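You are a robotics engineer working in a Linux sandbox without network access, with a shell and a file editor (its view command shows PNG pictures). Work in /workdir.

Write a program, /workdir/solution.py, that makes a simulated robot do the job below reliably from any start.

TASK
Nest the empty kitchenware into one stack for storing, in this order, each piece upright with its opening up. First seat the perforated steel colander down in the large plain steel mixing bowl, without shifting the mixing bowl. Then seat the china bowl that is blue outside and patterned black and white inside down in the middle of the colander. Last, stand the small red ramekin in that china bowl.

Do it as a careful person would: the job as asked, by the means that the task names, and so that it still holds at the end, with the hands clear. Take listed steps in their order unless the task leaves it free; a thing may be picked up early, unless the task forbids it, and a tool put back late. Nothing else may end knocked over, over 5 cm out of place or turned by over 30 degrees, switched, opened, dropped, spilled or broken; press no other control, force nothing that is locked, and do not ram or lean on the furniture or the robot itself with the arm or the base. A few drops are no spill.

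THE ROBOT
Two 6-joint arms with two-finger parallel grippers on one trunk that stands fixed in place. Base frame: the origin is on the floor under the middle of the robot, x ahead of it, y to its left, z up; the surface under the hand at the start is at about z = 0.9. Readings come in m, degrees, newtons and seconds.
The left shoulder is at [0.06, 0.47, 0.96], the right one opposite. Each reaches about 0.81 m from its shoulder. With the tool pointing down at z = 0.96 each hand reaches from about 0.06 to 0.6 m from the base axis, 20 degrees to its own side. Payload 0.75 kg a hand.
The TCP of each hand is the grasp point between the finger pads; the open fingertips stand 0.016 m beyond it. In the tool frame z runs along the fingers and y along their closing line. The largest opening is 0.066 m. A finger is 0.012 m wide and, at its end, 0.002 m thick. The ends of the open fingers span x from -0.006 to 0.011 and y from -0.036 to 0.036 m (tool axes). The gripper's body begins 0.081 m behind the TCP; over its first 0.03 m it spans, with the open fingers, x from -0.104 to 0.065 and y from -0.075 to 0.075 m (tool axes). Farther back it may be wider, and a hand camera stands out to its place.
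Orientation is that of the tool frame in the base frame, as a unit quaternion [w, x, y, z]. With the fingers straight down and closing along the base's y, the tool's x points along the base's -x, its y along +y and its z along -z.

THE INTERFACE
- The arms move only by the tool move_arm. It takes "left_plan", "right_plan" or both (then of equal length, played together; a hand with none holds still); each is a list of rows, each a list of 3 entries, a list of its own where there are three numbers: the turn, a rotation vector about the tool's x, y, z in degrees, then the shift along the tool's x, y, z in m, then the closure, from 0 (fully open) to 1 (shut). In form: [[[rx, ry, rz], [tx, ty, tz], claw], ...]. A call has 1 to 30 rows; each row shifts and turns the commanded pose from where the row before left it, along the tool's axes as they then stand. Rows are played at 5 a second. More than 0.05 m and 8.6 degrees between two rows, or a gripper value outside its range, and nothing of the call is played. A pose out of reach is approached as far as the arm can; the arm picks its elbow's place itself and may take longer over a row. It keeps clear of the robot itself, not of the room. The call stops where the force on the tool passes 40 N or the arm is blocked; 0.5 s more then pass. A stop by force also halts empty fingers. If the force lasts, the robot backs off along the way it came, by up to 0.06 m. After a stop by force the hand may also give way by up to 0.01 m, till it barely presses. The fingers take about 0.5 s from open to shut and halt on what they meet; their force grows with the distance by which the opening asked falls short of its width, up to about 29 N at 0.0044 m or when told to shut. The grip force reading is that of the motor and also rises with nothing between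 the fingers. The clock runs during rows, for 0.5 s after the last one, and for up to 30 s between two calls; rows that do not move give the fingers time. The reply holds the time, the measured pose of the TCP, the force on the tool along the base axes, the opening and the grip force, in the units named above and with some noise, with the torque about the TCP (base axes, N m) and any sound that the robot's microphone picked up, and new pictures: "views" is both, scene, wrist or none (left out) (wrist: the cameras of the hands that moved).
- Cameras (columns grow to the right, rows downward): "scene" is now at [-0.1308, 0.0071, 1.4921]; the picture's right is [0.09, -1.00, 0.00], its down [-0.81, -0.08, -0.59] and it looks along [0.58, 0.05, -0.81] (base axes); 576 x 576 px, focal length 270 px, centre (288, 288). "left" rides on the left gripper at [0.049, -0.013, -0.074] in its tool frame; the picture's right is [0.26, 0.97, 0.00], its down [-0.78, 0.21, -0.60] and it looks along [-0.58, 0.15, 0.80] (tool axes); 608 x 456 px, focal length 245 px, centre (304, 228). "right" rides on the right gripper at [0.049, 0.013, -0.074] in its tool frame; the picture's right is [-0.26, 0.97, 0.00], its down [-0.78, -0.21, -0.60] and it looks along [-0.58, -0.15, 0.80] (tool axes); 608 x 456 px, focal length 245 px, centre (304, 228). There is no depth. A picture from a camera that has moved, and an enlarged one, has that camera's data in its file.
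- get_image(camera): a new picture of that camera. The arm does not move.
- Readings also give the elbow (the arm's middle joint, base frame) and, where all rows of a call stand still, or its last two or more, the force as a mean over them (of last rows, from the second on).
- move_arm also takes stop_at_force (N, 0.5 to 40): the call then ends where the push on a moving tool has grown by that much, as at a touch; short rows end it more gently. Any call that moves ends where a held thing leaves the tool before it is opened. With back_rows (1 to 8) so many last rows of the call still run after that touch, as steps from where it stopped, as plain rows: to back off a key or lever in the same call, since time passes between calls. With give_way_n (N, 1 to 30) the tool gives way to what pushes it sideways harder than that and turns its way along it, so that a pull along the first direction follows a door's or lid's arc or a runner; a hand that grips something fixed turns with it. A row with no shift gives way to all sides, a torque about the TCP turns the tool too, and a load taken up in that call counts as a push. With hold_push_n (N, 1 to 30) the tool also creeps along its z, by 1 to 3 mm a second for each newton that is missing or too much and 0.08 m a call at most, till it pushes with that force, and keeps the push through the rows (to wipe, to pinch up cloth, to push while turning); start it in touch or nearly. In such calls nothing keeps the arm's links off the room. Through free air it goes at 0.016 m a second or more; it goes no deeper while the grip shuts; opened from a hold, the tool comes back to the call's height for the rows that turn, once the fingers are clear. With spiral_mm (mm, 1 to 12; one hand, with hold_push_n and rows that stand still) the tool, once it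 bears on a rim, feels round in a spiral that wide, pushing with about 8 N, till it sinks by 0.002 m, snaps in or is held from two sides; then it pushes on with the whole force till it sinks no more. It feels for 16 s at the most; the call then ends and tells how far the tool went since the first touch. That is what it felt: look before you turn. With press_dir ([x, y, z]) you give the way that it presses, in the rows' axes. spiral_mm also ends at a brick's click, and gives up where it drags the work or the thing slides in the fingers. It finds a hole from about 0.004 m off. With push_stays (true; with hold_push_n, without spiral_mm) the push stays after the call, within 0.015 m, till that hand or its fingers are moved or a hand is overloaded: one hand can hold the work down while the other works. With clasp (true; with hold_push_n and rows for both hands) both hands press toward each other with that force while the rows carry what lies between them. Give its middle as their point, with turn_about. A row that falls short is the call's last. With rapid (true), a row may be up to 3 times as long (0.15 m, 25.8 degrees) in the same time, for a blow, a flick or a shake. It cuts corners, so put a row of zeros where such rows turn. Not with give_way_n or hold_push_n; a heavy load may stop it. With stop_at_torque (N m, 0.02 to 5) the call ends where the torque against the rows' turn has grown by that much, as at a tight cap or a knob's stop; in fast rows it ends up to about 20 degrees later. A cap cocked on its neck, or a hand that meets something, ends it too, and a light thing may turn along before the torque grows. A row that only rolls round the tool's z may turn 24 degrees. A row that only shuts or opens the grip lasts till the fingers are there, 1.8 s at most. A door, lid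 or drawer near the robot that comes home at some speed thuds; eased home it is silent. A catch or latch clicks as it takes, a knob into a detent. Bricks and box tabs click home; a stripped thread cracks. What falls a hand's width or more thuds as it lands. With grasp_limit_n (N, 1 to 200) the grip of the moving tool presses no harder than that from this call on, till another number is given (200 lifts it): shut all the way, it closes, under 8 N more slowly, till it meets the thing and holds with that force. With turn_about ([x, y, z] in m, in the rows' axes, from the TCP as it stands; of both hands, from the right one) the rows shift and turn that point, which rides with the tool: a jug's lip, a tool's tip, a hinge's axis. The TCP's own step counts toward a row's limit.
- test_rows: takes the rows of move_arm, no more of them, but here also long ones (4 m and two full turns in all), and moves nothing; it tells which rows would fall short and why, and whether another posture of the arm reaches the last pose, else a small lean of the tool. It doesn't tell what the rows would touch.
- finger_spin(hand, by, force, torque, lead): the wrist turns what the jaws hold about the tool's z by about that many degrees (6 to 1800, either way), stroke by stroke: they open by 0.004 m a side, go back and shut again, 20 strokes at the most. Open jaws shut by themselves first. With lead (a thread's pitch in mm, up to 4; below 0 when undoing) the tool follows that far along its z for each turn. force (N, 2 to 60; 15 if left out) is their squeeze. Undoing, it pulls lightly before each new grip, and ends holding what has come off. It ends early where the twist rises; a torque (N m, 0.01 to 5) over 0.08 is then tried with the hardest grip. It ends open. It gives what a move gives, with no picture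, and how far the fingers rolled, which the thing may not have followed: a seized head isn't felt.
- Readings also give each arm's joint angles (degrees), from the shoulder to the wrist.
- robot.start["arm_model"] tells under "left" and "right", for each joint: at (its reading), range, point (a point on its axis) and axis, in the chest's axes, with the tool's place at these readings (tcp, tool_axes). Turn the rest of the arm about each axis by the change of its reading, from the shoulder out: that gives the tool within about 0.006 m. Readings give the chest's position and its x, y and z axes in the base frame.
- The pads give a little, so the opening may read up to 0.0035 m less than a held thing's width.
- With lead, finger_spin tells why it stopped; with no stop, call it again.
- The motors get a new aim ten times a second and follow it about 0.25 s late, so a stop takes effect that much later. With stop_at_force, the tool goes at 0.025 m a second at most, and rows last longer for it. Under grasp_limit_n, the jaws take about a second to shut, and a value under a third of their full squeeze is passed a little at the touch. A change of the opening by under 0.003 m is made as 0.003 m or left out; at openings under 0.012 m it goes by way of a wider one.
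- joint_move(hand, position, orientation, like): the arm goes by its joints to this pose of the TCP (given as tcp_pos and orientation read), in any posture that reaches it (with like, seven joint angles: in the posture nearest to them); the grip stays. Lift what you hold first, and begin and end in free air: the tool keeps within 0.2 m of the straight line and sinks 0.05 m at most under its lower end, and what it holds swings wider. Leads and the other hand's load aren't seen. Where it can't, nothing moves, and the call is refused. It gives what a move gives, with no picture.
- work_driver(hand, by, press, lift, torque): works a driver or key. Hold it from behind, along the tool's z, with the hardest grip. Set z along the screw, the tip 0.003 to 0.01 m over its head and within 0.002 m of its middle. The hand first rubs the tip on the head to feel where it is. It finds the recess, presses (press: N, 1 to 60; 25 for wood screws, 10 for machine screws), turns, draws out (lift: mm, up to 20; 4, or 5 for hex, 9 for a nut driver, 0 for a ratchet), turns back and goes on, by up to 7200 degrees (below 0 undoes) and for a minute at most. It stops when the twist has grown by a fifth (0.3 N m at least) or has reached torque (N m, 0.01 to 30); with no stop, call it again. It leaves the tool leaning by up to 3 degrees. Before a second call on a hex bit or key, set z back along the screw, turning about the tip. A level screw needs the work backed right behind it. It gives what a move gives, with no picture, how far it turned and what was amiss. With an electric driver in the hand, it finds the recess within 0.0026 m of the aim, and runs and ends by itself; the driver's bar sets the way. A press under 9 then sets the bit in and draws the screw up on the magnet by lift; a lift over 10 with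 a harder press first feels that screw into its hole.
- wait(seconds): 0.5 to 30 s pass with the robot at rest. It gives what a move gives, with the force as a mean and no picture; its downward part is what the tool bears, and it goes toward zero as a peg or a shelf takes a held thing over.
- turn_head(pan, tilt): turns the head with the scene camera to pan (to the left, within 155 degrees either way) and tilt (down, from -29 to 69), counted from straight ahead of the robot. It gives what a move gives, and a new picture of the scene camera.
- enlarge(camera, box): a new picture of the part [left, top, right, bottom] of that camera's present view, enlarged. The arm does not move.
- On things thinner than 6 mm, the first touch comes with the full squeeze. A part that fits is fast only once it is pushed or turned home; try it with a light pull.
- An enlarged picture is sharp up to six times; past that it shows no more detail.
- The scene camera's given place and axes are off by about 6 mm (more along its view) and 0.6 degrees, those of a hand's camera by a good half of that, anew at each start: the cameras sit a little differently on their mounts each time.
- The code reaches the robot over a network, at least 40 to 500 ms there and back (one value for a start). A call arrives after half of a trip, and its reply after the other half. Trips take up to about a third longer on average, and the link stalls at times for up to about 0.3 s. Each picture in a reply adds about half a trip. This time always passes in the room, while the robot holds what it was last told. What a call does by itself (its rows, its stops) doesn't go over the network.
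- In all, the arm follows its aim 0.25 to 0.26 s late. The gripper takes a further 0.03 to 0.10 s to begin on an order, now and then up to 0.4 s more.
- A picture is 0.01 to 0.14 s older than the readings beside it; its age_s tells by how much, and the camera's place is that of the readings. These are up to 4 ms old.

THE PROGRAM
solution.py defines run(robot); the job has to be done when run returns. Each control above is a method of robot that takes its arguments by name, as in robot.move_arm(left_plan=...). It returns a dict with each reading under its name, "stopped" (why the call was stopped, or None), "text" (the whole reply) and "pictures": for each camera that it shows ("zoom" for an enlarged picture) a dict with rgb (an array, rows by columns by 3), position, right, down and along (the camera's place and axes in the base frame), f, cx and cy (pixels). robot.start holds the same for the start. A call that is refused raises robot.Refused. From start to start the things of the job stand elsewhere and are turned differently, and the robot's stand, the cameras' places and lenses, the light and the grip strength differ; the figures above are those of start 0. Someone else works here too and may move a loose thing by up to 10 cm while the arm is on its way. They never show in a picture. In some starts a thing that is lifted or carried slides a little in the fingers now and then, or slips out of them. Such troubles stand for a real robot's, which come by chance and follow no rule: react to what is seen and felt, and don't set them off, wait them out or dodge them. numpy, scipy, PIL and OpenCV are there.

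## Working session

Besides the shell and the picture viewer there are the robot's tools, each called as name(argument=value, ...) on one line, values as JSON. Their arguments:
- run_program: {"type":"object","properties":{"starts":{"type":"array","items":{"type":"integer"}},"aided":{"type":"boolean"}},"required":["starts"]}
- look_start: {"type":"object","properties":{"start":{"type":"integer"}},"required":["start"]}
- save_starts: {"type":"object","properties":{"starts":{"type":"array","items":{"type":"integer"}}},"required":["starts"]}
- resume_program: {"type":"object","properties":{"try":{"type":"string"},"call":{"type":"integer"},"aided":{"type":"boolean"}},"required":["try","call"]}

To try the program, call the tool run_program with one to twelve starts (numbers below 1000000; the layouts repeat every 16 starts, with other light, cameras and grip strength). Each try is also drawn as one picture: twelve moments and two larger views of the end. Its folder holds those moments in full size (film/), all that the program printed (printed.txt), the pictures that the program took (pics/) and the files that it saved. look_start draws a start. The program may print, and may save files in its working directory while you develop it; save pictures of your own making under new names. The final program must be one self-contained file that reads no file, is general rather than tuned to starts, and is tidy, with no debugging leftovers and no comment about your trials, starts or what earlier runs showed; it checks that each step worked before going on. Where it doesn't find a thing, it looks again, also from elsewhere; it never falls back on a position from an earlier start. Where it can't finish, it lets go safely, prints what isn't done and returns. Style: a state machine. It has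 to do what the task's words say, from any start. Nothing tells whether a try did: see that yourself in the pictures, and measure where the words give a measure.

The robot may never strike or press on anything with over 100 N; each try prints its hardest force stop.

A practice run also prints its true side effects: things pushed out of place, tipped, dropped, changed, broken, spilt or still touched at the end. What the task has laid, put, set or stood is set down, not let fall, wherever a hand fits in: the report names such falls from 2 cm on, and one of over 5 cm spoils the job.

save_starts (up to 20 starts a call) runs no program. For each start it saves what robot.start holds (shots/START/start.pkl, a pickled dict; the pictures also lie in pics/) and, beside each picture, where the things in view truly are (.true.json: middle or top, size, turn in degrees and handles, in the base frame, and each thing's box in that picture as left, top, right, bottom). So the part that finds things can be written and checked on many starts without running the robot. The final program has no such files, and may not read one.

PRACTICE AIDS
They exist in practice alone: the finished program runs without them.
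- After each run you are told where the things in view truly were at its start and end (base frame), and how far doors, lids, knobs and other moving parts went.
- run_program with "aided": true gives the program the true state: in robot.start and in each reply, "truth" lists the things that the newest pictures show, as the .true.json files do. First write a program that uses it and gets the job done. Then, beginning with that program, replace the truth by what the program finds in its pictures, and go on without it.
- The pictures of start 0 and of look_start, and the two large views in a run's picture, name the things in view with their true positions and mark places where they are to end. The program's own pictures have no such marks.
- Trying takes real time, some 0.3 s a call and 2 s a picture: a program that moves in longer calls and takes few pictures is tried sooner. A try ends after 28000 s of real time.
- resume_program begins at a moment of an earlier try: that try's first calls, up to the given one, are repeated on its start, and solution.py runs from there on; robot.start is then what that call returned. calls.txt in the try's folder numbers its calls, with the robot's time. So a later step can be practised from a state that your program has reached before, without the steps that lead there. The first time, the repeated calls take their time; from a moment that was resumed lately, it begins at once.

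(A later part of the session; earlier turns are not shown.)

```bash
cd /workdir/dev && ls && cat mk.sh && grep -n "def fit_held" -A60 core.py
```

```text
core.py
dev_tail.py
dev_tail_plain.py
e1.py
e2.py
e3.py
e_r2.py
ed.py
ends.py
exp_auto.py
exp_margin.py
exp_pry.py
exp_replay.py
exp_resume.py
exp_rim.py
exp_sag.py
exp_slip.py
exp_topple.py
fv.py
kin.py
lib0.py
lint.py
mk.sh
mkr.sh
mont.py
old1
old2
old3
old4
old5
old6
old7
old8
old9
p1_base.py
p2_vision.py
p3_arm.py
p4_plan.py
p5_job.py
rel.py
sh.py
shifts.py
slips.py
solution_v1.py
solution_v2.py
solution_v3.py
solution_v4.py
summ.py
t1.py
t10.py
t11.py
t12.py
t13.py
t14.py
t15.py
t16.py
t17.py
t18.py
t19.py
t2.py
t20.py
t21.py
t22.py
t23.py
t24.py
t25.py
t3.py
t30.py
t31.py
t32.py
t33.py
t4.py
t40.py
t41.py
t42.py
t43.py
t44.py
t45.py
t46.py
t47.py
t48.py
t5.py
t50.py
t51.py
t51b.py
t52.py
t53.py
t54.py
t6.py
t60.py
t61.py
t62.py
t63.py
t64.py
t65.py
t7.py
t70.py
t71.py
t72.py
t73.py
t74.py
t75.py
t8.py
t8b.py
t9.py
tools.py
#!/bin/sh
cd /workdir/dev
cat p1_base.py p2_vision.py p3_arm.py p4_plan.py p5_job.py > core.py
if [ "$1" = final ]; then cp core.py ../solution.py; else cat core.py dev_tail.py > ../solution.py; fi
python3 -m py_compile ../solution.py
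392:def fit_held(view, ware, frame, along):
393-    """The rim of a piece that was pinched in this rim frame, and the degrees by which it has sagged, if it has.
394-
395-    A piece that slides along the fingers to their tips sags there. Its rim hardly moves near the pinch,
396-    which is all that a hand camera shows of a snug one, so sagged poses are tried as well.
397-    """
398-    def score(rim):
399-        return support([Outline.of_rims(view, ware, rim.centre[None], rim.axis[None], 180)], 1.2, 0.1)[0] if rim else 0
400-
401-    pinch = frame.p + ware.radius * frame.R[:, 0]
402-    snug = (fit_rim([view], ware, rim_of(frame), 0.005, 6.0, least=0.1, pivot=pinch, tries=400)
403-            or fit_rim([view], ware, rim_of(frame), 0.008, 14.0, least=0.1, pivot=pinch, tries=400))
404-    fits = [(snug, 0)]
405-    for depth, degrees in ((0.005, 22), (0.0, 45)):
406-        tips, sinking = pinch + (ware.pinch_depth - depth) * along, turn(-np.radians(degrees) * frame.R[:, 1])
407-        guess = Rim(tips + sinking @ (frame.p - pinch), sinking @ frame.R[:, 2])
408-        rim = fit_rim([view], ware, guess, 0.006, 8.0, least=0.1, pivot=tips, strict=True, tries=250)
409-        sag = degrees_between(rim.axis, frame.R[:, 0]) - 90 if rim else 0
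410-        if sag > 15 and degrees_between(rim.axis, unit(view.eye - rim.centre)) < 83:       # edge-on, any line would fit
411-            fits.append((rim, sag))
412-    return max(fits, key=lambda fit: score(fit[0]))
413-
414-
415-def colour_match(view, ware, centres, axis=UP):
416-    """How well places in a view show a piece's coloured wall (facing the camera) and its white inside."""
417-    toward = unit(np.cross(axis, np.cross(view.eye - centres, axis)))[:, None]
418-    angles = np.linspace(-1.1, 1.1, 9)[:, None]
419-    near = np.cos(angles) * toward + np.sin(angles) * np.cross(axis, toward)
420-    outside = [centres[:, None] + ware.radius_at(ware.height - depth) * near - depth * axis for depth in (0.012, 0.022)]
421-    inside = [centres[:, None] - part * ware.radius * near for part in (0.6, 0.8)]
422-    return view.share_of(ware.colour, np.concatenate(outside, 1)) * view.share_of('white', np.concatenate(inside, 1))
423-
424-
425-def likely_places(view, ware, z, area, count):
426-    """The places in an area where a view is most like an upright piece with its rim at the height z."""
427-    step = 0.005
428-    xs, ys = (np.arange(low, high, step) for low, high in area)
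429-    centres = np.stack(np.meshgrid(xs, ys, [z], indexing='ij'), -1).reshape(-1, 3)
430-    blur = float(np.clip(np.round(0.003 * view.focal / np.median(view.depth(centres)), 1), 1.2, 6))
431-    score = np.concatenate([support([Outline.of_rims(view, ware, part, UP[None], 40)], blur)
432-                            for part in np.array_split(centres, 1 + len(centres) // 4000)])
433-    if ware.colour:
434-        score = score * (0.3 + colour_match(view, ware, centres))
435-    places = []
436-    for _ in range(count):
437-        places.append(centres[score.argmax()])
438-        score[level_distance(centres, places[-1]) < 0.6 * ware.radius] = -1
439-    return places
440-
441-
442-def inner_pixels(view, ware, rim):
443-    """Places in a view all over a piece's opening."""
444-    radii = ware.radius * spokes(rim.axis, round_angles(24))
445-    return view.pixel(np.concatenate([rim.centre + part * radii for part in (0.15, 0.3, 0.45, 0.6, 0.75)]))
446-
447-
448-def looks_like_steel(view, ware, rim):
449-    """Steel mirrors the room, so it is not much brighter inside than the picture as a whole."""
450-    return np.median(sample(view.rgb, inner_pixels(view, ware, rim))) < 2.4 * np.median(view.rgb)
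451-
452-
```

```bash
cd /workdir/dev && cat core.py | sed -n 1,391p
```

```text
"""Nest the colander, the china bowl and the ramekin in the steel mixing bowl.

Every piece is round, so it is found by fitting its rim to a picture, and it is
carried by a pinch on its rim. The states of the job are

    survey -> next_piece -> locate -> locate_stack -> choose_pinch -> sight_stack -> approach
           -> close_in -> grasp -> lift -> carry -> lower -> release -> inspect -> next_piece

with straighten for a piece that lies crooked in the stack, set_aside for one that keeps the
stack from standing upright, and recover after any step that fails.
"""
from collections import namedtuple
from contextlib import suppress
from copy import copy
from dataclasses import dataclass
from itertools import combinations, product

import cv2
import numpy as np
from scipy.spatial.transform import Rotation

UP = np.array([0.0, 0.0, 1.0])
COUNTER_Z = 0.9
WORK_AREA = ((0.17, 0.86), (-0.75, 0.66))       # x and y limits of the search
FULL_GAP = 0.066
TIP = 0.016                     # fingertips beyond the TCP

Rim = namedtuple('Rim', 'centre axis')      # middle of a piece's rim, and its up direction
Pose = namedtuple('Pose', 'p R')            # place, and axes as columns
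Standing = namedtuple('Standing', 'ware rim')
UNMOVED = Pose(np.zeros(3), np.eye(3))

# A round edge, depth under the rim. It shows from where the way to the eye has more than
# the given share of the direction (outward, upward).
Ring = namedtuple('Ring', 'radius depth outward upward share', defaults=(0.0, 0.0, 0.0, -1.0))


@dataclass(frozen=True)
class Ware:
    """A round vessel. Lengths in m, heights from its foot, angles in degrees."""
    name: str
    rings: tuple                # the edges that a camera sees
    wall: tuple                 # (radius, height) of the outside, from the foot to the rim
    hollow: tuple               # the same for the inside
    pinch_depth: float = 0.0    # of the fingertips under the rim
    pinch_lean: float = 0.0     # of the fingers from the piece's axis, with the wall
    thickness: float = 0.0      # of the wall
    release_gap: float = 0.0    # how far the fingers open inside the stack
    colour: str = ''            # of the outside, if it is not steel
    handle: tuple = ()          # (outward, sideways) along the wire of one of two handles

    @property
    def radius(self):
        return self.wall[-1][0]

    @property
    def height(self):
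        return self.wall[-1][1]

    @property
    def extent(self):
        return max([self.radius] + [np.hypot(*corner) for corner in self.handle])

    def radius_at(self, height):
        radii, heights = np.transpose(self.wall)
        return np.interp(height, heights, radii)

    def floor_at(self, radius):
        return np.interp(radius, *np.transpose(self.hollow))


MIXING_BOWL = Ware(
    'mixing bowl', rings=(Ring(0.1298), Ring(0.1215, 0.004, -0.45, 0.89, 0.4)),
    wall=((0.047, 0), (0.063, 0.01), (0.085, 0.03), (0.102, 0.055), (0.115, 0.085), (0.1225, 0.12), (0.13, 0.125)),
    hollow=((0.045, 0.002), (0.06, 0.0095), (0.083, 0.03), (0.1, 0.055), (0.113, 0.085), (0.121, 0.121),
            (0.128, 0.125)))
COLANDER = Ware(
    'colander', rings=(Ring(0.1203), Ring(0.1122, 0.004, -0.45, 0.89, 0.4)),
    wall=((0.06, 0), (0.056, 0.02), (0.082, 0.04), (0.096, 0.06), (0.107, 0.085), (0.113, 0.12), (0.12, 0.125)),
    hollow=((0.05, 0.023), (0.077, 0.04), (0.091, 0.06), (0.102, 0.085), (0.111, 0.121), (0.118, 0.125)),
    pinch_depth=0.026, pinch_lean=14, thickness=0.002, release_gap=0.034,
    handle=((0.12, -0.032), (0.142, -0.026), (0.147, -0.019), (0.147, 0.019), (0.142, 0.026), (0.12, 0.032)))
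CHINA_BOWL = Ware(
    'china bowl', rings=(Ring(0.0925),),
    wall=((0.04, 0), (0.045, 0.006), (0.064, 0.02), (0.079, 0.036), (0.089, 0.055), (0.094, 0.075)),
    hollow=((0.04, 0.0065), (0.058, 0.02), (0.074, 0.036), (0.085, 0.055), (0.091, 0.075)),
    pinch_depth=0.026, pinch_lean=16, thickness=0.004, release_gap=0.014, colour='blue')
RAMEKIN = Ware(
    'ramekin', rings=(Ring(0.043), Ring(0.0418, 0.046, 1.0, 0.0, 0.15)),
    wall=((0.04, 0), (0.043, 0.005), (0.045, 0.046)),
    hollow=((0.036, 0.005), (0.041, 0.046)),
    pinch_depth=0.018, pinch_lean=4, thickness=0.005, release_gap=0.018, colour='red')
ORDER = (MIXING_BOWL, COLANDER, CHINA_BOWL, RAMEKIN)


# ---------------------------------------------------------------- geometry

def unit(v):
    return v / np.maximum(np.linalg.norm(v, axis=-1, keepdims=True), 1e-12)


def dot(a, b):
    return np.sum(a * b, axis=-1)


def level_distance(a, b):
    return np.linalg.norm((a - b)[..., :2], axis=-1)


def turn(vector):
    return Rotation.from_rotvec(vector).as_matrix()


def turn_vector(matrix):
    return Rotation.from_matrix(matrix).as_rotvec()


def degrees_between(a, b):
    return np.degrees(np.arccos(np.clip(dot(a, b), -1, 1)))


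def swing(a, b):
    """The least rotation that takes the direction a to b."""
    return turn(unit(np.cross(a, b)) * np.radians(degrees_between(a, b)))


def wrapped(angle):
    return (angle + np.pi) % (2 * np.pi) - np.pi


def bearing(vector):
    return np.arctan2(vector[1], vector[0])


def heading(angle):
    return np.array([np.cos(angle), np.sin(angle), 0.0])


def area_round(point, reach):
    return [(value - reach, value + reach) for value in point[:2]]


def round_angles(count):
    return np.arange(count) * 2 * np.pi / count


def plane_axes(axis):
    """Two directions across an axis; the base's x and y for an upright one."""
    first = unit(np.cross([0.0, 1.0, 1e-6], axis))
    return first, np.cross(axis, first)


def spokes(axis, angles):
    """Directions across one axis or many, at these angles round it."""
    first, second = plane_axes(axis)
    return np.cos(angles)[:, None] * first[..., None, :] + np.sin(angles)[:, None] * second[..., None, :]


def placed(pose, points):
    return pose.p + points @ pose.R.T


def chained(outer, inner):
    return Pose(placed(outer, inner.p), outer.R @ inner.R)


def inverse(pose):
    return Pose(-pose.R.T @ pose.p, pose.R.T)


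def rim_of(frame):
    return Rim(frame.p, frame.R[:, 2])


def rim_frame(rim, outward):
    """The frame at the middle of a rim, with z along its axis and x toward the pinch."""
    x = unit(outward - rim.axis * (outward @ rim.axis))
    return Pose(rim.centre, np.column_stack([x, np.cross(rim.axis, x), rim.axis]))


def foot_of(ware, rim):
    return rim.centre - ware.height * rim.axis


def rim_points(ware, rim):
    return rim.centre + ware.extent * spokes(rim.axis, round_angles(24))


def ware_points(ware):
    """Points all over the outside of a piece, in its rim frame."""
    heights = np.unique(np.r_[np.arange(0, ware.height, 0.005), np.array(ware.wall)[:, 1]])
    rings = ware.radius_at(heights)[:, None, None] * spokes(UP, round_angles(36))
    return (rings + (heights - ware.height)[:, None, None] * UP).reshape(-1, 3)


def handle_points(ware, angle):
    """Points along the wire of both handles in the rim frame, if one of them is at this angle from its x."""
    corners = np.array(ware.handle)
    wire = np.concatenate([np.linspace(a, b, 6, endpoint=False) for a, b in zip(corners, corners[1:])])[2:]
    wire = np.concatenate([wire, -wire])
    return wire[:, :1] * heading(angle) + wire[:, 1:] * heading(angle + np.pi / 2) - 0.005 * UP


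# ---------------------------------------------------------------- pictures

def sample(image, pixels):
    """Values of an image at any array of pixel places; zero outside it."""
    flat = np.clip(np.nan_to_num(pixels), -9, 9999).astype(np.float32).reshape(-1, 2)
    count = len(flat)
    flat = np.pad(flat, ((0, -count % 512), (0, 0))).reshape(-1, 512, 2)
    values = cv2.remap(image, flat, None, cv2.INTER_LINEAR).reshape((-1,) + image.shape[2:])
    return values[:count].reshape(pixels.shape[:-1] + image.shape[2:])


class View:
    """A picture with its camera, its thinned edges and the part of it that nothing known hides."""

    def __init__(self, picture):
        self.rgb = np.asarray(picture['rgb'], np.float32)
        self.eye = np.array(picture['position'], float)
        self.axes = np.array([picture[key] for key in ('right', 'down', 'along')], float)
        self.focal = float(picture['f'])
        self.middle = np.array([picture['cx'], picture['cy']], float) - 0.5
        self.free = np.ones(self.rgb.shape[:2], np.float32)
        self.fields = {}

    def move(self, motion):
        self.eye, self.axes = placed(motion, self.eye), self.axes @ motion.R.T

    def depth(self, points):
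        return np.maximum((points - self.eye) @ self.axes[2], 1e-3)

    def pixel(self, points):
        return (points - self.eye) @ self.axes[:2].T * (self.focal / self.depth(points))[..., None] + self.middle

    def frames(self, points):
        """Whether all these points lie within the picture."""
        pixels = self.pixel(points)
        return bool(np.all((pixels > 0) & (pixels < self.free.shape[::-1])))

    def at_height(self, point, z):
        """Where the line of sight through a point meets a height."""
        return self.eye + (point - self.eye) * (z - self.eye[2]) / (point[2] - self.eye[2])

    def cover(self, points, margin):
        """The part of the picture behind the convex body with these corners, and margin (m) round it."""
        covered = np.zeros_like(self.free)
        points = points[self.depth(points) > 0.004]
        if len(points) > 2:
            hull = cv2.convexHull(np.clip(self.pixel(points), -9999, 9999).astype(np.int32))
            cv2.fillConvexPoly(covered, hull, 1)
            cv2.polylines(covered, [hull], True, 1, 1 + int(2 * margin * self.focal / self.depth(points).max()))
        return covered

    def hide(self, covered):
        self.free, self.fields = self.free * (1 - covered), {}

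    def past(self, ware, rim):
        """This view without what a piece hides."""
        view = copy(self)
        view.hide(self.cover(placed(rim_frame(rim, self.eye - rim.centre), ware_points(ware)), 0.002))
        return view

    def into(self, ware, rim):
        """This view without the near wall of a piece, for a look at what is in it."""
        frame, points = rim_frame(rim, self.eye - rim.centre), ware_points(ware)
        opening = rim.centre + (ware.radius - 0.005) * spokes(rim.axis, round_angles(72))
        view = copy(self)
        view.hide(self.cover(placed(frame, points[points[:, 0] > 0]), 0.002) * (1 - self.cover(opening, 0)))
        return view

    def edges(self, blur):
        """Thin edges, as their strength times the cosine and sine of twice their normal's angle."""
        if not self.fields:
            image = cv2.GaussianBlur(np.log(self.rgb + 14), (0, 0), 1.0)
            gx = cv2.Sobel(image, cv2.CV_32F, 1, 0, scale=1 / 8)
            gy = cv2.Sobel(image, cv2.CV_32F, 0, 1, scale=1 / 8)
            field = cv2.GaussianBlur(np.dstack([dot(gx, gx) - dot(gy, gy), 2 * dot(gx, gy)]), (0, 0), 0.8)
            power = np.linalg.norm(field, axis=-1)
            angle = np.arctan2(field[..., 1], field[..., 0]) / 2
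            step = np.dstack([np.cos(angle), np.sin(angle)])
            grid = np.dstack(np.meshgrid(np.arange(power.shape[1]), np.arange(power.shape[0])))
            crest = (power >= sample(power, grid + step)) & (power > sample(power, grid - step))
            floor = max(0.045 ** 2, 6 * np.median(power))
            self.fields[0] = (field * (crest * self.free / (power + floor))[..., None]).astype(np.float32)
        if blur not in self.fields:
            self.fields[blur] = cv2.GaussianBlur(self.fields[0], (0, 0), blur) * float(blur * np.sqrt(2 * np.pi))
        return self.fields[blur]

    def share_of(self, colour, points):
        """For each row of points, the share of those in free view that have this colour."""
        pixels = self.pixel(points)
        red, green, blue = np.moveaxis(sample(self.rgb, pixels) + 3, -1, 0)
        if colour == 'blue':
            hit = (blue > 1.5 * red) & (blue > 1.15 * green)
        elif colour == 'red':
            hit = (red > 2.3 * green) & (red > 2.0 * blue)
        else:
            hit = (blue > 0.6 * red) & (blue < 1.3 * red) & (green > 25)
        seen = sample(self.free, pixels) > 0.5
        return (hit & seen).sum(-1) / np.maximum(seen.sum(-1), 0.3 * seen.shape[-1])


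class Outline:
    """Rows of points with the direction of an edge through each, as a view would show them."""

    def __init__(self, view, points, tangents):
        self.view, self.points = view, points
        self.normals = unit(np.cross(tangents, points - view.eye))
        across = self.normals @ view.axes[:2].T
        self.metres = np.linalg.norm(across, axis=-1) * view.depth(points) / view.focal
        self.across = unit(across)
        self.pixels = view.pixel(points)
        self.seen = sample(view.free, self.pixels) > 0.5

    @classmethod
    def of_rims(cls, view, ware, centres, axes, count):
        """The rim edges of a piece, one row for each pose."""
        radial = np.tile(spokes(axes, round_angles(count)), (1, len(ware.rings), 1))
        radius, depth, outward, upward, share = np.repeat(np.array(ware.rings), count, 0).T[..., None]
        axes = axes[:, None]
        points = centres[:, None] + radius * radial - depth * axes
        outline = cls(view, points, np.cross(axes, radial))
        outline.seen &= dot(outward * radial + upward * axes, unit(view.eye - points)) > share[:, 0]
        return outline

    def response(self, blur, offsets):
        """How much edge of the right direction lies so many pixels beside each point."""
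        field = sample(self.view.edges(blur), self.pixels[:, :, None] + offsets[:, None] * self.across[:, :, None])
        x, y = self.across[..., :1], self.across[..., 1:]
        return np.clip(field[..., 0] * (x * x - y * y) + field[..., 1] * 2 * x * y, 0, None) * self.seen[..., None]

    def hits(self, blur):
        """For each row, how many of its points lie on edges."""
        return np.minimum(self.response(blur, np.zeros(1))[..., 0] / 0.8, 1).sum(1)


def support(outlines, blur, least=0.3):
    """For each row of the outlines, the share of it in view that lies on edges; least is the share due in view."""
    seen = np.concatenate([outline.seen for outline in outlines], 1)
    return sum(outline.hits(blur) for outline in outlines) / np.maximum(seen.sum(1), least * seen.shape[1])


def fit_rim(views, ware, guess, shift, tilt, least=0.3, pivot=None, strict=False, tries=150):
    """The pose that lays a piece's rim best on the edges of these views, or None if it doesn't show.

    shift (m; one figure, or one for each axis) and tilt (degrees, about the pivot) tell how far off
    the guess may be; the fit is begun from so many tries within that. A strict fit asks for more of
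    the rim: it is to tell whether the piece is there.
    """
    pivot = guess.centre if pivot is None else pivot
    spread = np.r_[np.broadcast_to(shift, 3), np.radians([tilt, tilt])]
    first, second = plane_axes(guess.axis)
    state = np.random.default_rng(0).normal(size=(tries, 5)) * spread
    state[0] = 0
    offsets = np.arange(-3.0, 4.0)

    def poses():
        lean = state[:, 3:4] * first + state[:, 4:] * second
        lift = np.outer(lean @ (pivot - guess.centre), guess.axis)
        return guess.centre + state[:, :3] + lift, unit(guess.axis + lean)

    for blur, rounds, count, keep in ((6, 3, 48, 0.7), (3, 4, 48, 0.4), (1.6, 5, 96, 0.3), (1.0, 5, 180, 0)):
        for _ in range(rounds):
            centres, axes = poses()
            stiffness, force = np.diag(spread ** -2), -(state / spread ** 2)[..., None]
            for view in views:
                outline = Outline.of_rims(view, ware, centres, axes, count)
                pull = outline.response(blur, offsets * blur) ** 2 * np.exp(-offsets ** 2 / 6)
                total = pull.sum(-1) + 1e-9
                miss = pull @ offsets / total * blur * outline.metres
                weight = np.minimum(total, 1) / (blur * outline.metres + 1e-6) ** 2 * 24 / count
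                lever = outline.points - (pivot + state[:, None, :3])
                rise = dot(outline.normals, axes[:, None])
                slopes = np.dstack([outline.normals, -rise * (lever @ first), -rise * (lever @ second)])
                weighted = (slopes * weight[..., None]).transpose(0, 2, 1)
                stiffness, force = stiffness + weighted @ slopes, force + weighted @ miss[..., None]
            state = state + np.linalg.solve(stiffness, force)[..., 0]
        scores = support([Outline.of_rims(view, ware, *poses(), count) for view in views], max(blur * 0.7, 1.2), least)
        order = np.argsort(0.004 * np.sum((state / spread) ** 2, 1) - scores)[:max(1, int(keep * len(state)))]
        state = state[order]
    centres, axes = poses()
    return judged(ware, Rim(centres[0], axes[0]), scores[order[0]], strict)


def judged(ware, rim, score, strict):
    """The rim, if enough of it lies on edges; a steel one is partly lost in what it mirrors."""
    enough = (0.5 if ware.colour else 0.33) + 0.13 * strict
    return rim if score > enough else None
```

```bash
cd /workdir/dev && cat core.py | sed -n 452,900p
```

```text
def speckle(view, ware, rim, size):
    """How strongly round spots of this size (m) stand out inside a piece."""
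    scale = float(view.focal / view.depth(rim.centre))
    image = cv2.GaussianBlur(np.log(view.rgb.mean(-1) + 14), (0, 0), size * scale)
    xx, yy, xy = (cv2.Sobel(image, cv2.CV_32F, *orders) for orders in ((2, 0), (0, 2), (1, 1)))
    spots = (np.abs(xx + yy) / 2 - np.hypot((xx - yy) / 2, xy)) * (size * scale) ** 2 / 4
    width, pixels = int(0.012 * scale) | 1, inner_pixels(view, ware, rim)
    strongest = sample(cv2.dilate(spots, np.ones((width, width))), pixels)
    return np.percentile(np.r_[0, strongest[sample(view.free, pixels) > 0.5]], 75)


def find_handles(view, ware, rim):
    """The bearing of a piece's pair of handles, and how well they show there."""
    angles = np.radians(np.arange(0.0, 180.0, 1.5))
    wires = placed(rim_frame(rim, heading(0)), np.array([handle_points(ware, angle) for angle in angles]))
    runs = np.gradient(wires.reshape(len(angles), 2, -1, 3), axis=2).reshape(wires.shape)
    score = support([Outline(view, wires, unit(runs))], 3.0)
    return angles[score.argmax()], score.max() - np.median(score)


# ---------------------------------------------------------------- the arms

EMPTY_GAP = 0.0007              # shut fingers that read less hold nothing
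RESERVE = 0.017                 # kept from the ends of the reach: a straight arm reads its friction as a large force
EASE = 0.015                    # kept besides, where it can be


def box(xs, ys, zs):
    return np.array(list(product(xs, ys, zs)), float)


def fingers(gap):
    """Corners of the two wedge-shaped fingers in the tool frame."""
    corners = np.concatenate([box((-0.004, 0.009), (0, 0.002), (TIP,)),
                              box((-0.028, 0.028), (0.005, 0.026), (-0.052,)),
                              box((-0.02, 0.02), (0.007, 0.026), (-0.08,))]) + [0, gap / 2, 0]
    return corners, corners * [1, -1, 1]


GRIPPER_BODY = (box((-0.021, 0.021), (-0.077, 0.077), (-0.079, -0.107)),        # rail
                box((0.02, 0.064), (-0.025, 0.025), (-0.074, -0.1)),            # hand camera
                box((-0.124, -0.04), (-0.025, 0.025), (-0.096, -0.145)),        # bracket opposite it
                box((-0.04, 0.04), (-0.035, 0.035), (-0.107, -0.22)))           # wrist


def hand_points(gap):
    """Points all over the gripper, in the tool frame."""
    points = [np.linspace(a, b, 25 if max(a[2], b[2]) > 0 else 7)
              for part in fingers(gap) + GRIPPER_BODY for a, b in combinations(part, 2)]
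    points = np.unique(np.concatenate(points).round(4), axis=0)
    return points[np.unique((points / [0.006, 0.002, 0.003]).round(), axis=0, return_index=True)[1]]


def opening_points(gap):
    """The same, with the way that the fingertips take as they open to this gap."""
    passed = np.concatenate([hand_points(part * gap) for part in (0.25, 0.5, 0.75)])
    return np.concatenate([hand_points(gap), passed[passed[:, 2] > TIP - 0.005]])


def backed(pose, distance):
    """The pose drawn back along the fingers."""
    return Pose(pose.p - distance * pose.R[:, 2], pose.R)


class Setback(Exception):
    """A step did not work."""


class Arm:
    """One arm: what it reaches, what it last read, and moves through poses of the TCP."""

    def __init__(self, robot, hand):
        self.robot, self.hand = robot, hand
        self.sign = 1 if hand == 'left' else -1
        model = robot.start['arm_model'][hand]
        shoulder, elbow, wrist = (np.array(model['point'][joint]) for joint in (1, 3, 5))
        self.shoulder = robot.start['chest position'] + shoulder @ np.array(robot.start['chest axes'])
        self.upper_length, self.fore_length = np.linalg.norm(elbow - shoulder), np.linalg.norm(wrist - elbow)
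        self.hand_length = np.linalg.norm(model['tcp'] - wrist)
        self.most_bend, self.most_roll = (np.radians(model['range'][joint][1]) for joint in (5, 6))
        self.reserve = RESERVE          # grows when a move near the end of the reach is stopped
        self.stops = 0                  # how many of the last moves were stopped, one after the other
        self.rest = Pose(self.shoulder + [0.24, 0, 0.2], np.diag([-1.0, 1.0, -1.0]))
        self.read(robot.start)
        self.aim = self.pose            # the commanded pose
        self.opening = FULL_GAP         # the commanded gap

    def read(self, reply):
        w, x, y, z = reply[self.hand + '_orientation']
        self.pose = Pose(np.array(reply[self.hand + '_tcp_pos']), Rotation.from_quat([x, y, z, w]).as_matrix())
        self.elbow = np.array(reply[self.hand + '_elbow'])
        self.gap = reply[self.hand + '_finger_gap']

    @property
    def holding(self):
        return self.opening == 0 and self.gap > EMPTY_GAP

    def wrist(self, pose):
        return pose.p - self.hand_length * pose.R[:, 2]

    def forearm(self, pose):
        """The direction of the forearm for this pose, with the elbow up."""
        line = self.wrist(pose) - self.shoulder
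        distance = np.linalg.norm(line)
        cosine = (distance ** 2 + self.fore_length ** 2 - self.upper_length ** 2) / (2 * distance * self.fore_length)
        return turn(np.arccos(min(cosine, 1)) * heading(bearing(line) + np.pi / 2)) @ line / distance

    def overreach(self, pose):
        """By how much a pose is too far away or bends the wrist too far; below zero if it is within reach."""
        stretch = np.linalg.norm(self.wrist(pose) - self.shoulder) - self.upper_length - self.fore_length
        bend = np.arccos(self.forearm(pose) @ pose.R[:, 2]) - self.most_bend
        return max(stretch, bend * self.hand_length) + self.reserve

    def roll(self, pose):
        """How far the hand is rolled about its fingers, as a share of what the wrist allows."""
        hinge = np.cross(self.forearm(pose), pose.R[:, 2]) @ pose.R
        return abs(np.arctan2(hinge[0], hinge[1])) / self.most_roll

    def crowds_shoulder(self, pose):
        rail = placed(pose, GRIPPER_BODY[0])
        return level_distance(rail, self.shoulder).min() < 0.11 and rail[:, 2].min() < self.shoulder[2] + 0.15

    def leant(self, pose, pivot, ease=EASE):
        """The pose, turned about a point so that the wrist comes toward the shoulder, until it is within reach."""
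        step = turn(np.radians(1.0) * heading(bearing(self.shoulder - pivot) + np.pi / 2))
        for _ in range(50):
            if self.overreach(pose) <= -ease:
                break
            pose = Pose(pivot + step @ (pose.p - pivot), step @ pose.R)
        return pose

    def pointing(self, point, ease=EASE / 3):
        """The pose with the fingertips at a point and the fingers as steep as the reach allows."""
        upright = turn(bearing(point - self.shoulder) * UP) @ self.rest.R
        return self.leant(Pose(point + TIP * UP, upright), point, ease)

    def lookout(self, target):
        """A pose on this arm's side from which the hand camera looks down on a place."""
        inward = heading(bearing(self.shoulder - target))
        distance = np.clip(level_distance(self.shoulder, target) - 0.2, 0.1, 0.36)
        for height in np.arange(1.36, 1.2, -0.01):
            pitch = min(np.arctan2(height - target[2], distance) + np.radians(22), np.radians(100))
            along, sideways = -np.cos(pitch) * inward - np.sin(pitch) * UP, np.cross(inward, UP)
            axes = np.column_stack([np.cross(sideways, along), sideways, along])
            pose = Pose(target + distance * inward + (height - target[2]) * UP + axes @ [-0.05, 0, 0.075], axes)
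            if self.overreach(pose) < -EASE:
                break
        return pose

    def parts(self):
        """The gripper and the forearm as convex bodies."""
        forearm = np.concatenate([joint + box(*[(-0.035, 0.035)] * 3) for joint in (self.wrist(self.pose), self.elbow)])
        return [placed(self.pose, part) for part in fingers(self.gap) + GRIPPER_BODY] + [forearm]

    def row(self, goal):
        step = chained(inverse(self.aim), goal)
        self.aim = goal
        return [np.degrees(turn_vector(step.R)).tolist(), step.p.tolist(), 1 - self.opening / FULL_GAP]

    def play(self, poses):
        """Command these poses, one a row."""
        for first in range(0, len(poses), 30):
            before = self.aim
            try:
                reply = self.robot.move_arm(**{self.hand + '_plan': [self.row(p) for p in poses[first:first + 30]]})
            except self.robot.Refused as refusal:
                self.aim = before
                raise Setback(f'a move was refused: {refusal}')
            self.read(reply)
            self.stops = self.stops + 1 if reply['stopped'] else 0
            if reply['stopped'] or 'out of reach' in reply['text']:
                slipped = self.opening == 0 and not self.holding
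                if not slipped and self.overreach(self.pose) > -2 * EASE:
                    self.reserve += EASE / 2
                self.aim = self.pose
                raise Setback(f'a move ended early: {reply["stopped"] or "out of reach"}')

    def travel(self, goals, step=0.03):
        """Go through poses at up to step m a row, easing in and out, and keeping within reach on the way."""
        path = [self.aim] + goals
        turns = [turn_vector(a.R.T @ b.R) for a, b in zip(path, path[1:])]
        marks = np.cumsum([0] + [max(np.linalg.norm(b.p - a.p) / step,
                                     np.degrees(np.linalg.norm(spin)) / min(6.5, 300 * step), 1e-6)
                                 for a, b, spin in zip(path, path[1:], turns)])
        speeds = np.ones(int(np.ceil(marks[-1])) + 1)
        speeds[[0, -1]] = 0.5
        poses = []
        for mark in np.cumsum(speeds) / speeds.sum() * marks[-1]:
            leg = min(np.searchsorted(marks, mark), len(goals)) - 1
            part = (mark - marks[leg]) / (marks[leg + 1] - marks[leg])
            a, b = path[leg], path[leg + 1]
            pose = Pose(a.p + part * (b.p - a.p), a.R @ turn(part * turns[leg]))
            poses.append(self.leant(pose, pose.p, -EASE / 2))
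        self.play(poses + poses[-1:])

    def steer(self, goals, step):
        """Travel with the command as far beyond each goal as the soft arm now trails it."""
        lead, twist = np.clip(self.aim.p - self.pose.p, -0.035, 0.035), self.aim.R @ self.pose.R.T
        self.travel([Pose(goal.p + lead, twist @ goal.R) for goal in goals], step)

    def set_gap(self, opening):
        self.opening = opening
        self.play([self.aim] * 5)

    def park(self):
        if np.linalg.norm(self.aim.p - self.rest.p) > 0.01:
            self.travel([self.rest], 0.04)


# ---------------------------------------------------------------- planning

APPROACH_GAPS = {0.046: 0.0, 0.03: 0.015, 0.018: 0.025}     # of the fingers, each with its cost
HOVER = 0.045                   # fingertips over the rim for the look before a pinch
CLEARANCE = 0.04                # of what is carried, over the stack
MOST_ROLL = 0.85                # of what the wrist allows

# astride and grip are the tool's poses in the rim frame before and after the fingers shut;
# body holds the piece's points in that frame.
Pinch = namedtuple('Pinch', 'arm outward astride grip cost gap body', defaults=(None,))
Seating = namedtuple('Seating', 'frame side rise cost')


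def headroom(points, things, margin):
    """How far points could sink before one comes within margin (sideways) of these pieces or the counter."""
    room = points[:, 2].min() - COUNTER_Z
    for ware, rim in things:
        offsets = points - rim.centre
        height = offsets @ rim.axis
        distance = np.sqrt(np.maximum(dot(offsets, offsets) - height ** 2, 0))
        over = distance < ware.extent + margin
        if over.any():
            room = min(room, np.min(height[over] + ware.height - ware.floor_at(distance[over] + margin)))
    return room


def top_of(things):
    return max(rim_points(*thing)[:, 2].max() for thing in things)


def seat_in(taker, ware):
    """The rim of a piece that is seated in another."""
    return Rim(foot_of(*taker) + taker.ware.floor_at(ware.wall[0][0]) * taker.rim.axis + ware.height * UP, UP)


def nominal_grip(arm, ware, skew, lean=0.0):
    """The tool in the rim frame when it pinches the wall, leaning by skew along it and by lean more than it does."""
    half = ware.pinch_depth / 2
    on_wall = np.array([ware.radius_at(ware.height - half) - ware.thickness / 2, 0, -half])
    upright = np.column_stack([[0, arm.sign, 0], [arm.sign, 0, 0], -UP])
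    axes = turn([0, np.radians(ware.pinch_lean + lean), 0]) @ turn([np.radians(arm.sign * skew), 0, 0]) @ upright
    return Pose(on_wall + (half - TIP) * axes[:, 2], axes)


def plan_seating(arm, ware, body, grip, read_grip, stack, side=None):
    """The lowest, most central and level pose for a held piece at which the fingers can open inside the stack.

    grip is the true pose of the tool in the rim frame, read_grip the one by the arm's readings;
    side is the bearing of the pinch, if that is settled.
    """
    foot = foot_of(ware, seat_in(stack[-1], ware))
    home = bearing(arm.shoulder - foot)
    hand = placed(grip, opening_points(ware.release_gap))
    berth = 0.008 if stack[-1].ware is MIXING_BOWL else 0.005
    if side is None:
        choices = product(home + np.radians(np.arange(-70, 71, 10)), (*range(-24, 0, 3), *range(0, 13)), (0.0,))
    else:
        choices = product((side,), range(-24, 13), (-0.004, -0.002, 0.0, 0.002))
    seatings = []
    for side, tip, off in choices:
        axes = turn(side * UP) @ turn([0, -np.radians(tip), 0])
        frame = Pose(foot + off * heading(side) + ware.height * axes[:, 2], axes)
        touch = -headroom(placed(frame, body), stack, 0.0)
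        rise = max(touch, berth - headroom(placed(frame, hand), stack, 0.003))
        frame = Pose(frame.p + rise * UP, axes)
        pose = chained(frame, read_grip)
        over = arm.overreach(pose)
        cost = (rise + (rise - touch) + abs(off) + 0.0002 * abs(tip) + 0.003 * abs(wrapped(side - home))
                + 0.05 * max(0, over + 0.03) + 5 * max(0, over) + max(0, arm.roll(pose) - MOST_ROLL))
        seatings.append(Seating(frame, side, rise, cost))
    return min(seatings, key=lambda seating: seating.cost)


def plan_pinch(arm, ware, rim, handles, stack, tipped, failed):
    """The most natural pinch on a piece that this arm reaches, clear of its handles and of the stack.

    The fingers lean along the rim as much as the arm needs to reach into the stack afterwards.
    A piece that is lost swings down toward its pinch, so that is turned from the counter's front edge.
    The half of the rim toward a tipped stack is left alone. A pinch like the failed one is taken
    only if there is no good other one.
    """
    body = ware_points(ware)
    grips = {skew: nominal_grip(arm, ware, skew) for skew in (0, 9, 18, 27)}
    costs = {skew: 0.00012 * skew + plan_seating(arm, ware, body, grip, grip, stack).cost
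             for skew, grip in grips.items()}
    home = bearing(arm.shoulder - rim.centre)
    safe_x = min(rim.centre[0], stack[0].rim.centre[0])
    options = []
    for skew, lean in product(grips, range(0, 40, 3)):
        astride = nominal_grip(arm, ware, skew, lean)
        for off in range(-75, 76, 5):
            side = home + np.radians(off)
            if handles is not None and abs(wrapped(2 * (side - handles))) / 2 < np.radians(29):
                continue
            if tipped and heading(side) @ (stack[0].rim.centre - rim.centre) > 0:
                continue
            pose = chained(rim_frame(rim, heading(side)), astride)
            way_in = [pose, backed(pose, 0.035), backed(pose, ware.pinch_depth + HOVER)]
            over, roll = max(map(arm.overreach, way_in)), arm.roll(pose)
            if over < 0 and roll < MOST_ROLL and not arm.crowds_shoulder(pose):
                landing_x = rim.centre[0] + 2 * ware.radius * np.cos(side)
                cost = (costs[skew] + 0.00002 * abs(off) + 0.002 * roll + 0.5 * ware.radius * np.radians(lean)
                        + 0.3 * max(0, over + EASE) + 0.05 * max(0, safe_x - landing_x))
                if failed and failed.arm is arm and degrees_between(failed.outward, heading(side)) < 22:
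                    cost += 0.02
                options += [(Pinch(arm, heading(side), astride, grips[skew], cost + narrowing, gap), way_in)
                            for gap, narrowing in APPROACH_GAPS.items()]
    hands = {gap: opening_points(gap) for gap in APPROACH_GAPS}
    for pinch, way_in in sorted(options, key=lambda option: option[0].cost):
        if all(headroom(placed(step, hands[pinch.gap]), stack, pinch.gap / 8) > 0.005 for step in way_in):
            if ware.handle:
                body = np.concatenate([body, handle_points(ware, handles - bearing(pinch.outward))])
            return pinch._replace(body=body)
    return None


def carrying(arm, ware, grip, frame, ease=EASE):
    """The tool's pose for a held piece in this rim frame, tipped as much more as the arm needs to reach it."""
    return arm.leant(chained(frame, grip), frame.p - ware.height / 2 * frame.R[:, 2], ease)


def passing_over(arm, ware, grip, place, side, top, ease=EASE):
    """The tool's pose that holds a piece over a place, with the piece and the hand clear of the height top."""
    points = np.concatenate([placed(inverse(grip), ware_points(ware)), hand_points(0)])
    frame = Pose(np.r_[place[:2], top + CLEARANCE + ware.height], turn(side * UP))
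    for _ in range(3):
        pose = carrying(arm, ware, grip, frame, ease)
        frame = Pose(frame.p + (top + CLEARANCE - placed(pose, points)[:, 2].min()) * UP, frame.R)
    return pose


def rise_over(arm, ware, grip, stack):
    """Poses that lift a held piece higher than the stack; where the reach is short, toward the shoulder."""
    start = chained(arm.pose, inverse(grip))
    middle, side = start.p - ware.height / 2 * start.R[:, 2], bearing(start.R[:, 0])
    bottom, top = foot_of(ware, rim_of(start))[2], top_of(stack)
    inward = heading(bearing(arm.shoulder - middle))
    poses = []
    for z in np.linspace(min(bottom, top), top, 4):
        level = passing_over(arm, ware, grip, middle, side, z, ease=-np.inf)
        place = middle + inward * np.clip(1.2 * (arm.overreach(level) + EASE), 0, 0.7 * max(0, z + CLEARANCE - bottom))
        if any(level_distance(place, rim.centre) < other.extent + ware.extent + CLEARANCE for other, rim in stack):
            place = middle
        poses.append(passing_over(arm, ware, grip, place, side, z))
    return poses


def rolling_up(arm, ware, pose, rim, outward, sag):
    """Poses from a pinch on a standing piece that tip it over the far edge of its foot, until it hangs at this sag.

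    They are drawn back by as much as its rim tips forward, so that it needs no more room than it had.
    """
    edge, angles = foot_of(ware, rim) - ware.wall[0][0] * outward, np.radians(np.linspace(0, sag, 5))
    tips = [turn(angle * np.cross(outward, UP)) for angle in angles]
    far_rim = rim.centre - ware.radius * outward - edge
    drawn_back = max((far_rim - tip @ far_rim) @ outward for tip in tips)
    places = [edge + drawn_back * outward + tip @ (pose.p - edge) for tip in tips]
    places.append(places[-1] + CLEARANCE * UP)
    return [arm.leant(Pose(place, pose.R), place, 0.0) for place in places]


def swing_over(arm, ware, grip, place, side, top):
    """Poses that carry a held piece to a place, on an arc round the shoulder."""
    start = chained(arm.pose, inverse(grip))
    a, b = start.p - ware.height / 2 * start.R[:, 2] - arm.shoulder, place - arm.shoulder
    first_side = bearing(start.R[:, 0])
    poses = []
    for part in np.linspace(0, 1, 9)[1:]:
        angle = bearing(a) + part * wrapped(bearing(b) - bearing(a))
        distance = np.hypot(*a[:2]) + part * (np.hypot(*b[:2]) - np.hypot(*a[:2]))
        poses.append(passing_over(arm, ware, grip, arm.shoulder + distance * heading(angle),
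                                  first_side + part * wrapped(side - first_side), top))
    return poses


# ---------------------------------------------------------------- the cameras

HEAD_POSES = ((0, 48), (-25, 48), (25, 48))
SCOUTED = ((0.55, 0.3), (0.62, 0.0), (0.35, 0.0))     # places that a hand camera looks at, on its own side

Sighting = namedtuple('Sighting', 'rim handles')


def steel_sighting(view, ware, rim):
    """A sighting of this steel piece, or None if the rim is another's.

    The mixing bowl is plain inside; the colander shows its fine holes, or else both its handles.
    """
    if not looks_like_steel(view, ware, rim):
        return None
    fine, coarse = (speckle(view, ware, rim, size) for size in (0.0009, 0.003))
    if ware is MIXING_BOWL:
        return Sighting(rim, None) if fine < 0.06 else None
    handles, strength = find_handles(view, ware, rim)
    return Sighting(rim, handles) if fine - coarse > 0.045 or strength > 0.6 else None


class Camera:
    """A camera, with a correction of its given place and axes."""
    doubt = 1.0                 # how far off it is without that, against the scene camera

    def __init__(self, robot, name, arms):
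        self.robot, self.name, self.arms = robot, name, arms
        self.correction = UNMOVED
        self.whole = None

    def view(self, picture):
        """A view in which the arms are left out."""
        view = View(picture)
        for arm in self.arms:
            if arm.hand == self.name:
                for part in arm.parts()[:2]:
                    view.hide(view.cover(part, 0.0015))
        view.move(self.correction)
        for arm in self.arms:
            if arm.hand != self.name:
                for part in arm.parts():
                    if view.depth(part).min() > 0.05:
                        view.hide(view.cover(part, 0.005))
        return view

    def zoom(self, points, margin):
        """An enlarged view of these points and margin (m) round them."""
        size = np.array(self.whole.free.shape[::-1])
        pixels = self.whole.pixel(points)
        low, high = pixels.min(0), pixels.max(0)
        half = (high - low).max() / 2 + margin * self.whole.focal / self.whole.depth(points).mean()
        half = np.clip(half, size.max() / 12, size.min() / 2)
        middle = np.clip((low + high) / 2, half, size - half)
        corners = [int(round(value)) for value in np.r_[middle - half, middle + half]]
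        return self.view(self.robot.enlarge(camera=self.name, box=corners)['pictures']['zoom'])

    def align(self, seen, true):
        """Correct the camera so that a rim that it has seen comes to lie where it truly is."""
        righting = swing(seen.axis, true.axis)
        motion = Pose(true.centre - righting @ seen.centre, righting)
        self.correction = chained(motion, self.correction)
        self.whole.move(motion)
```

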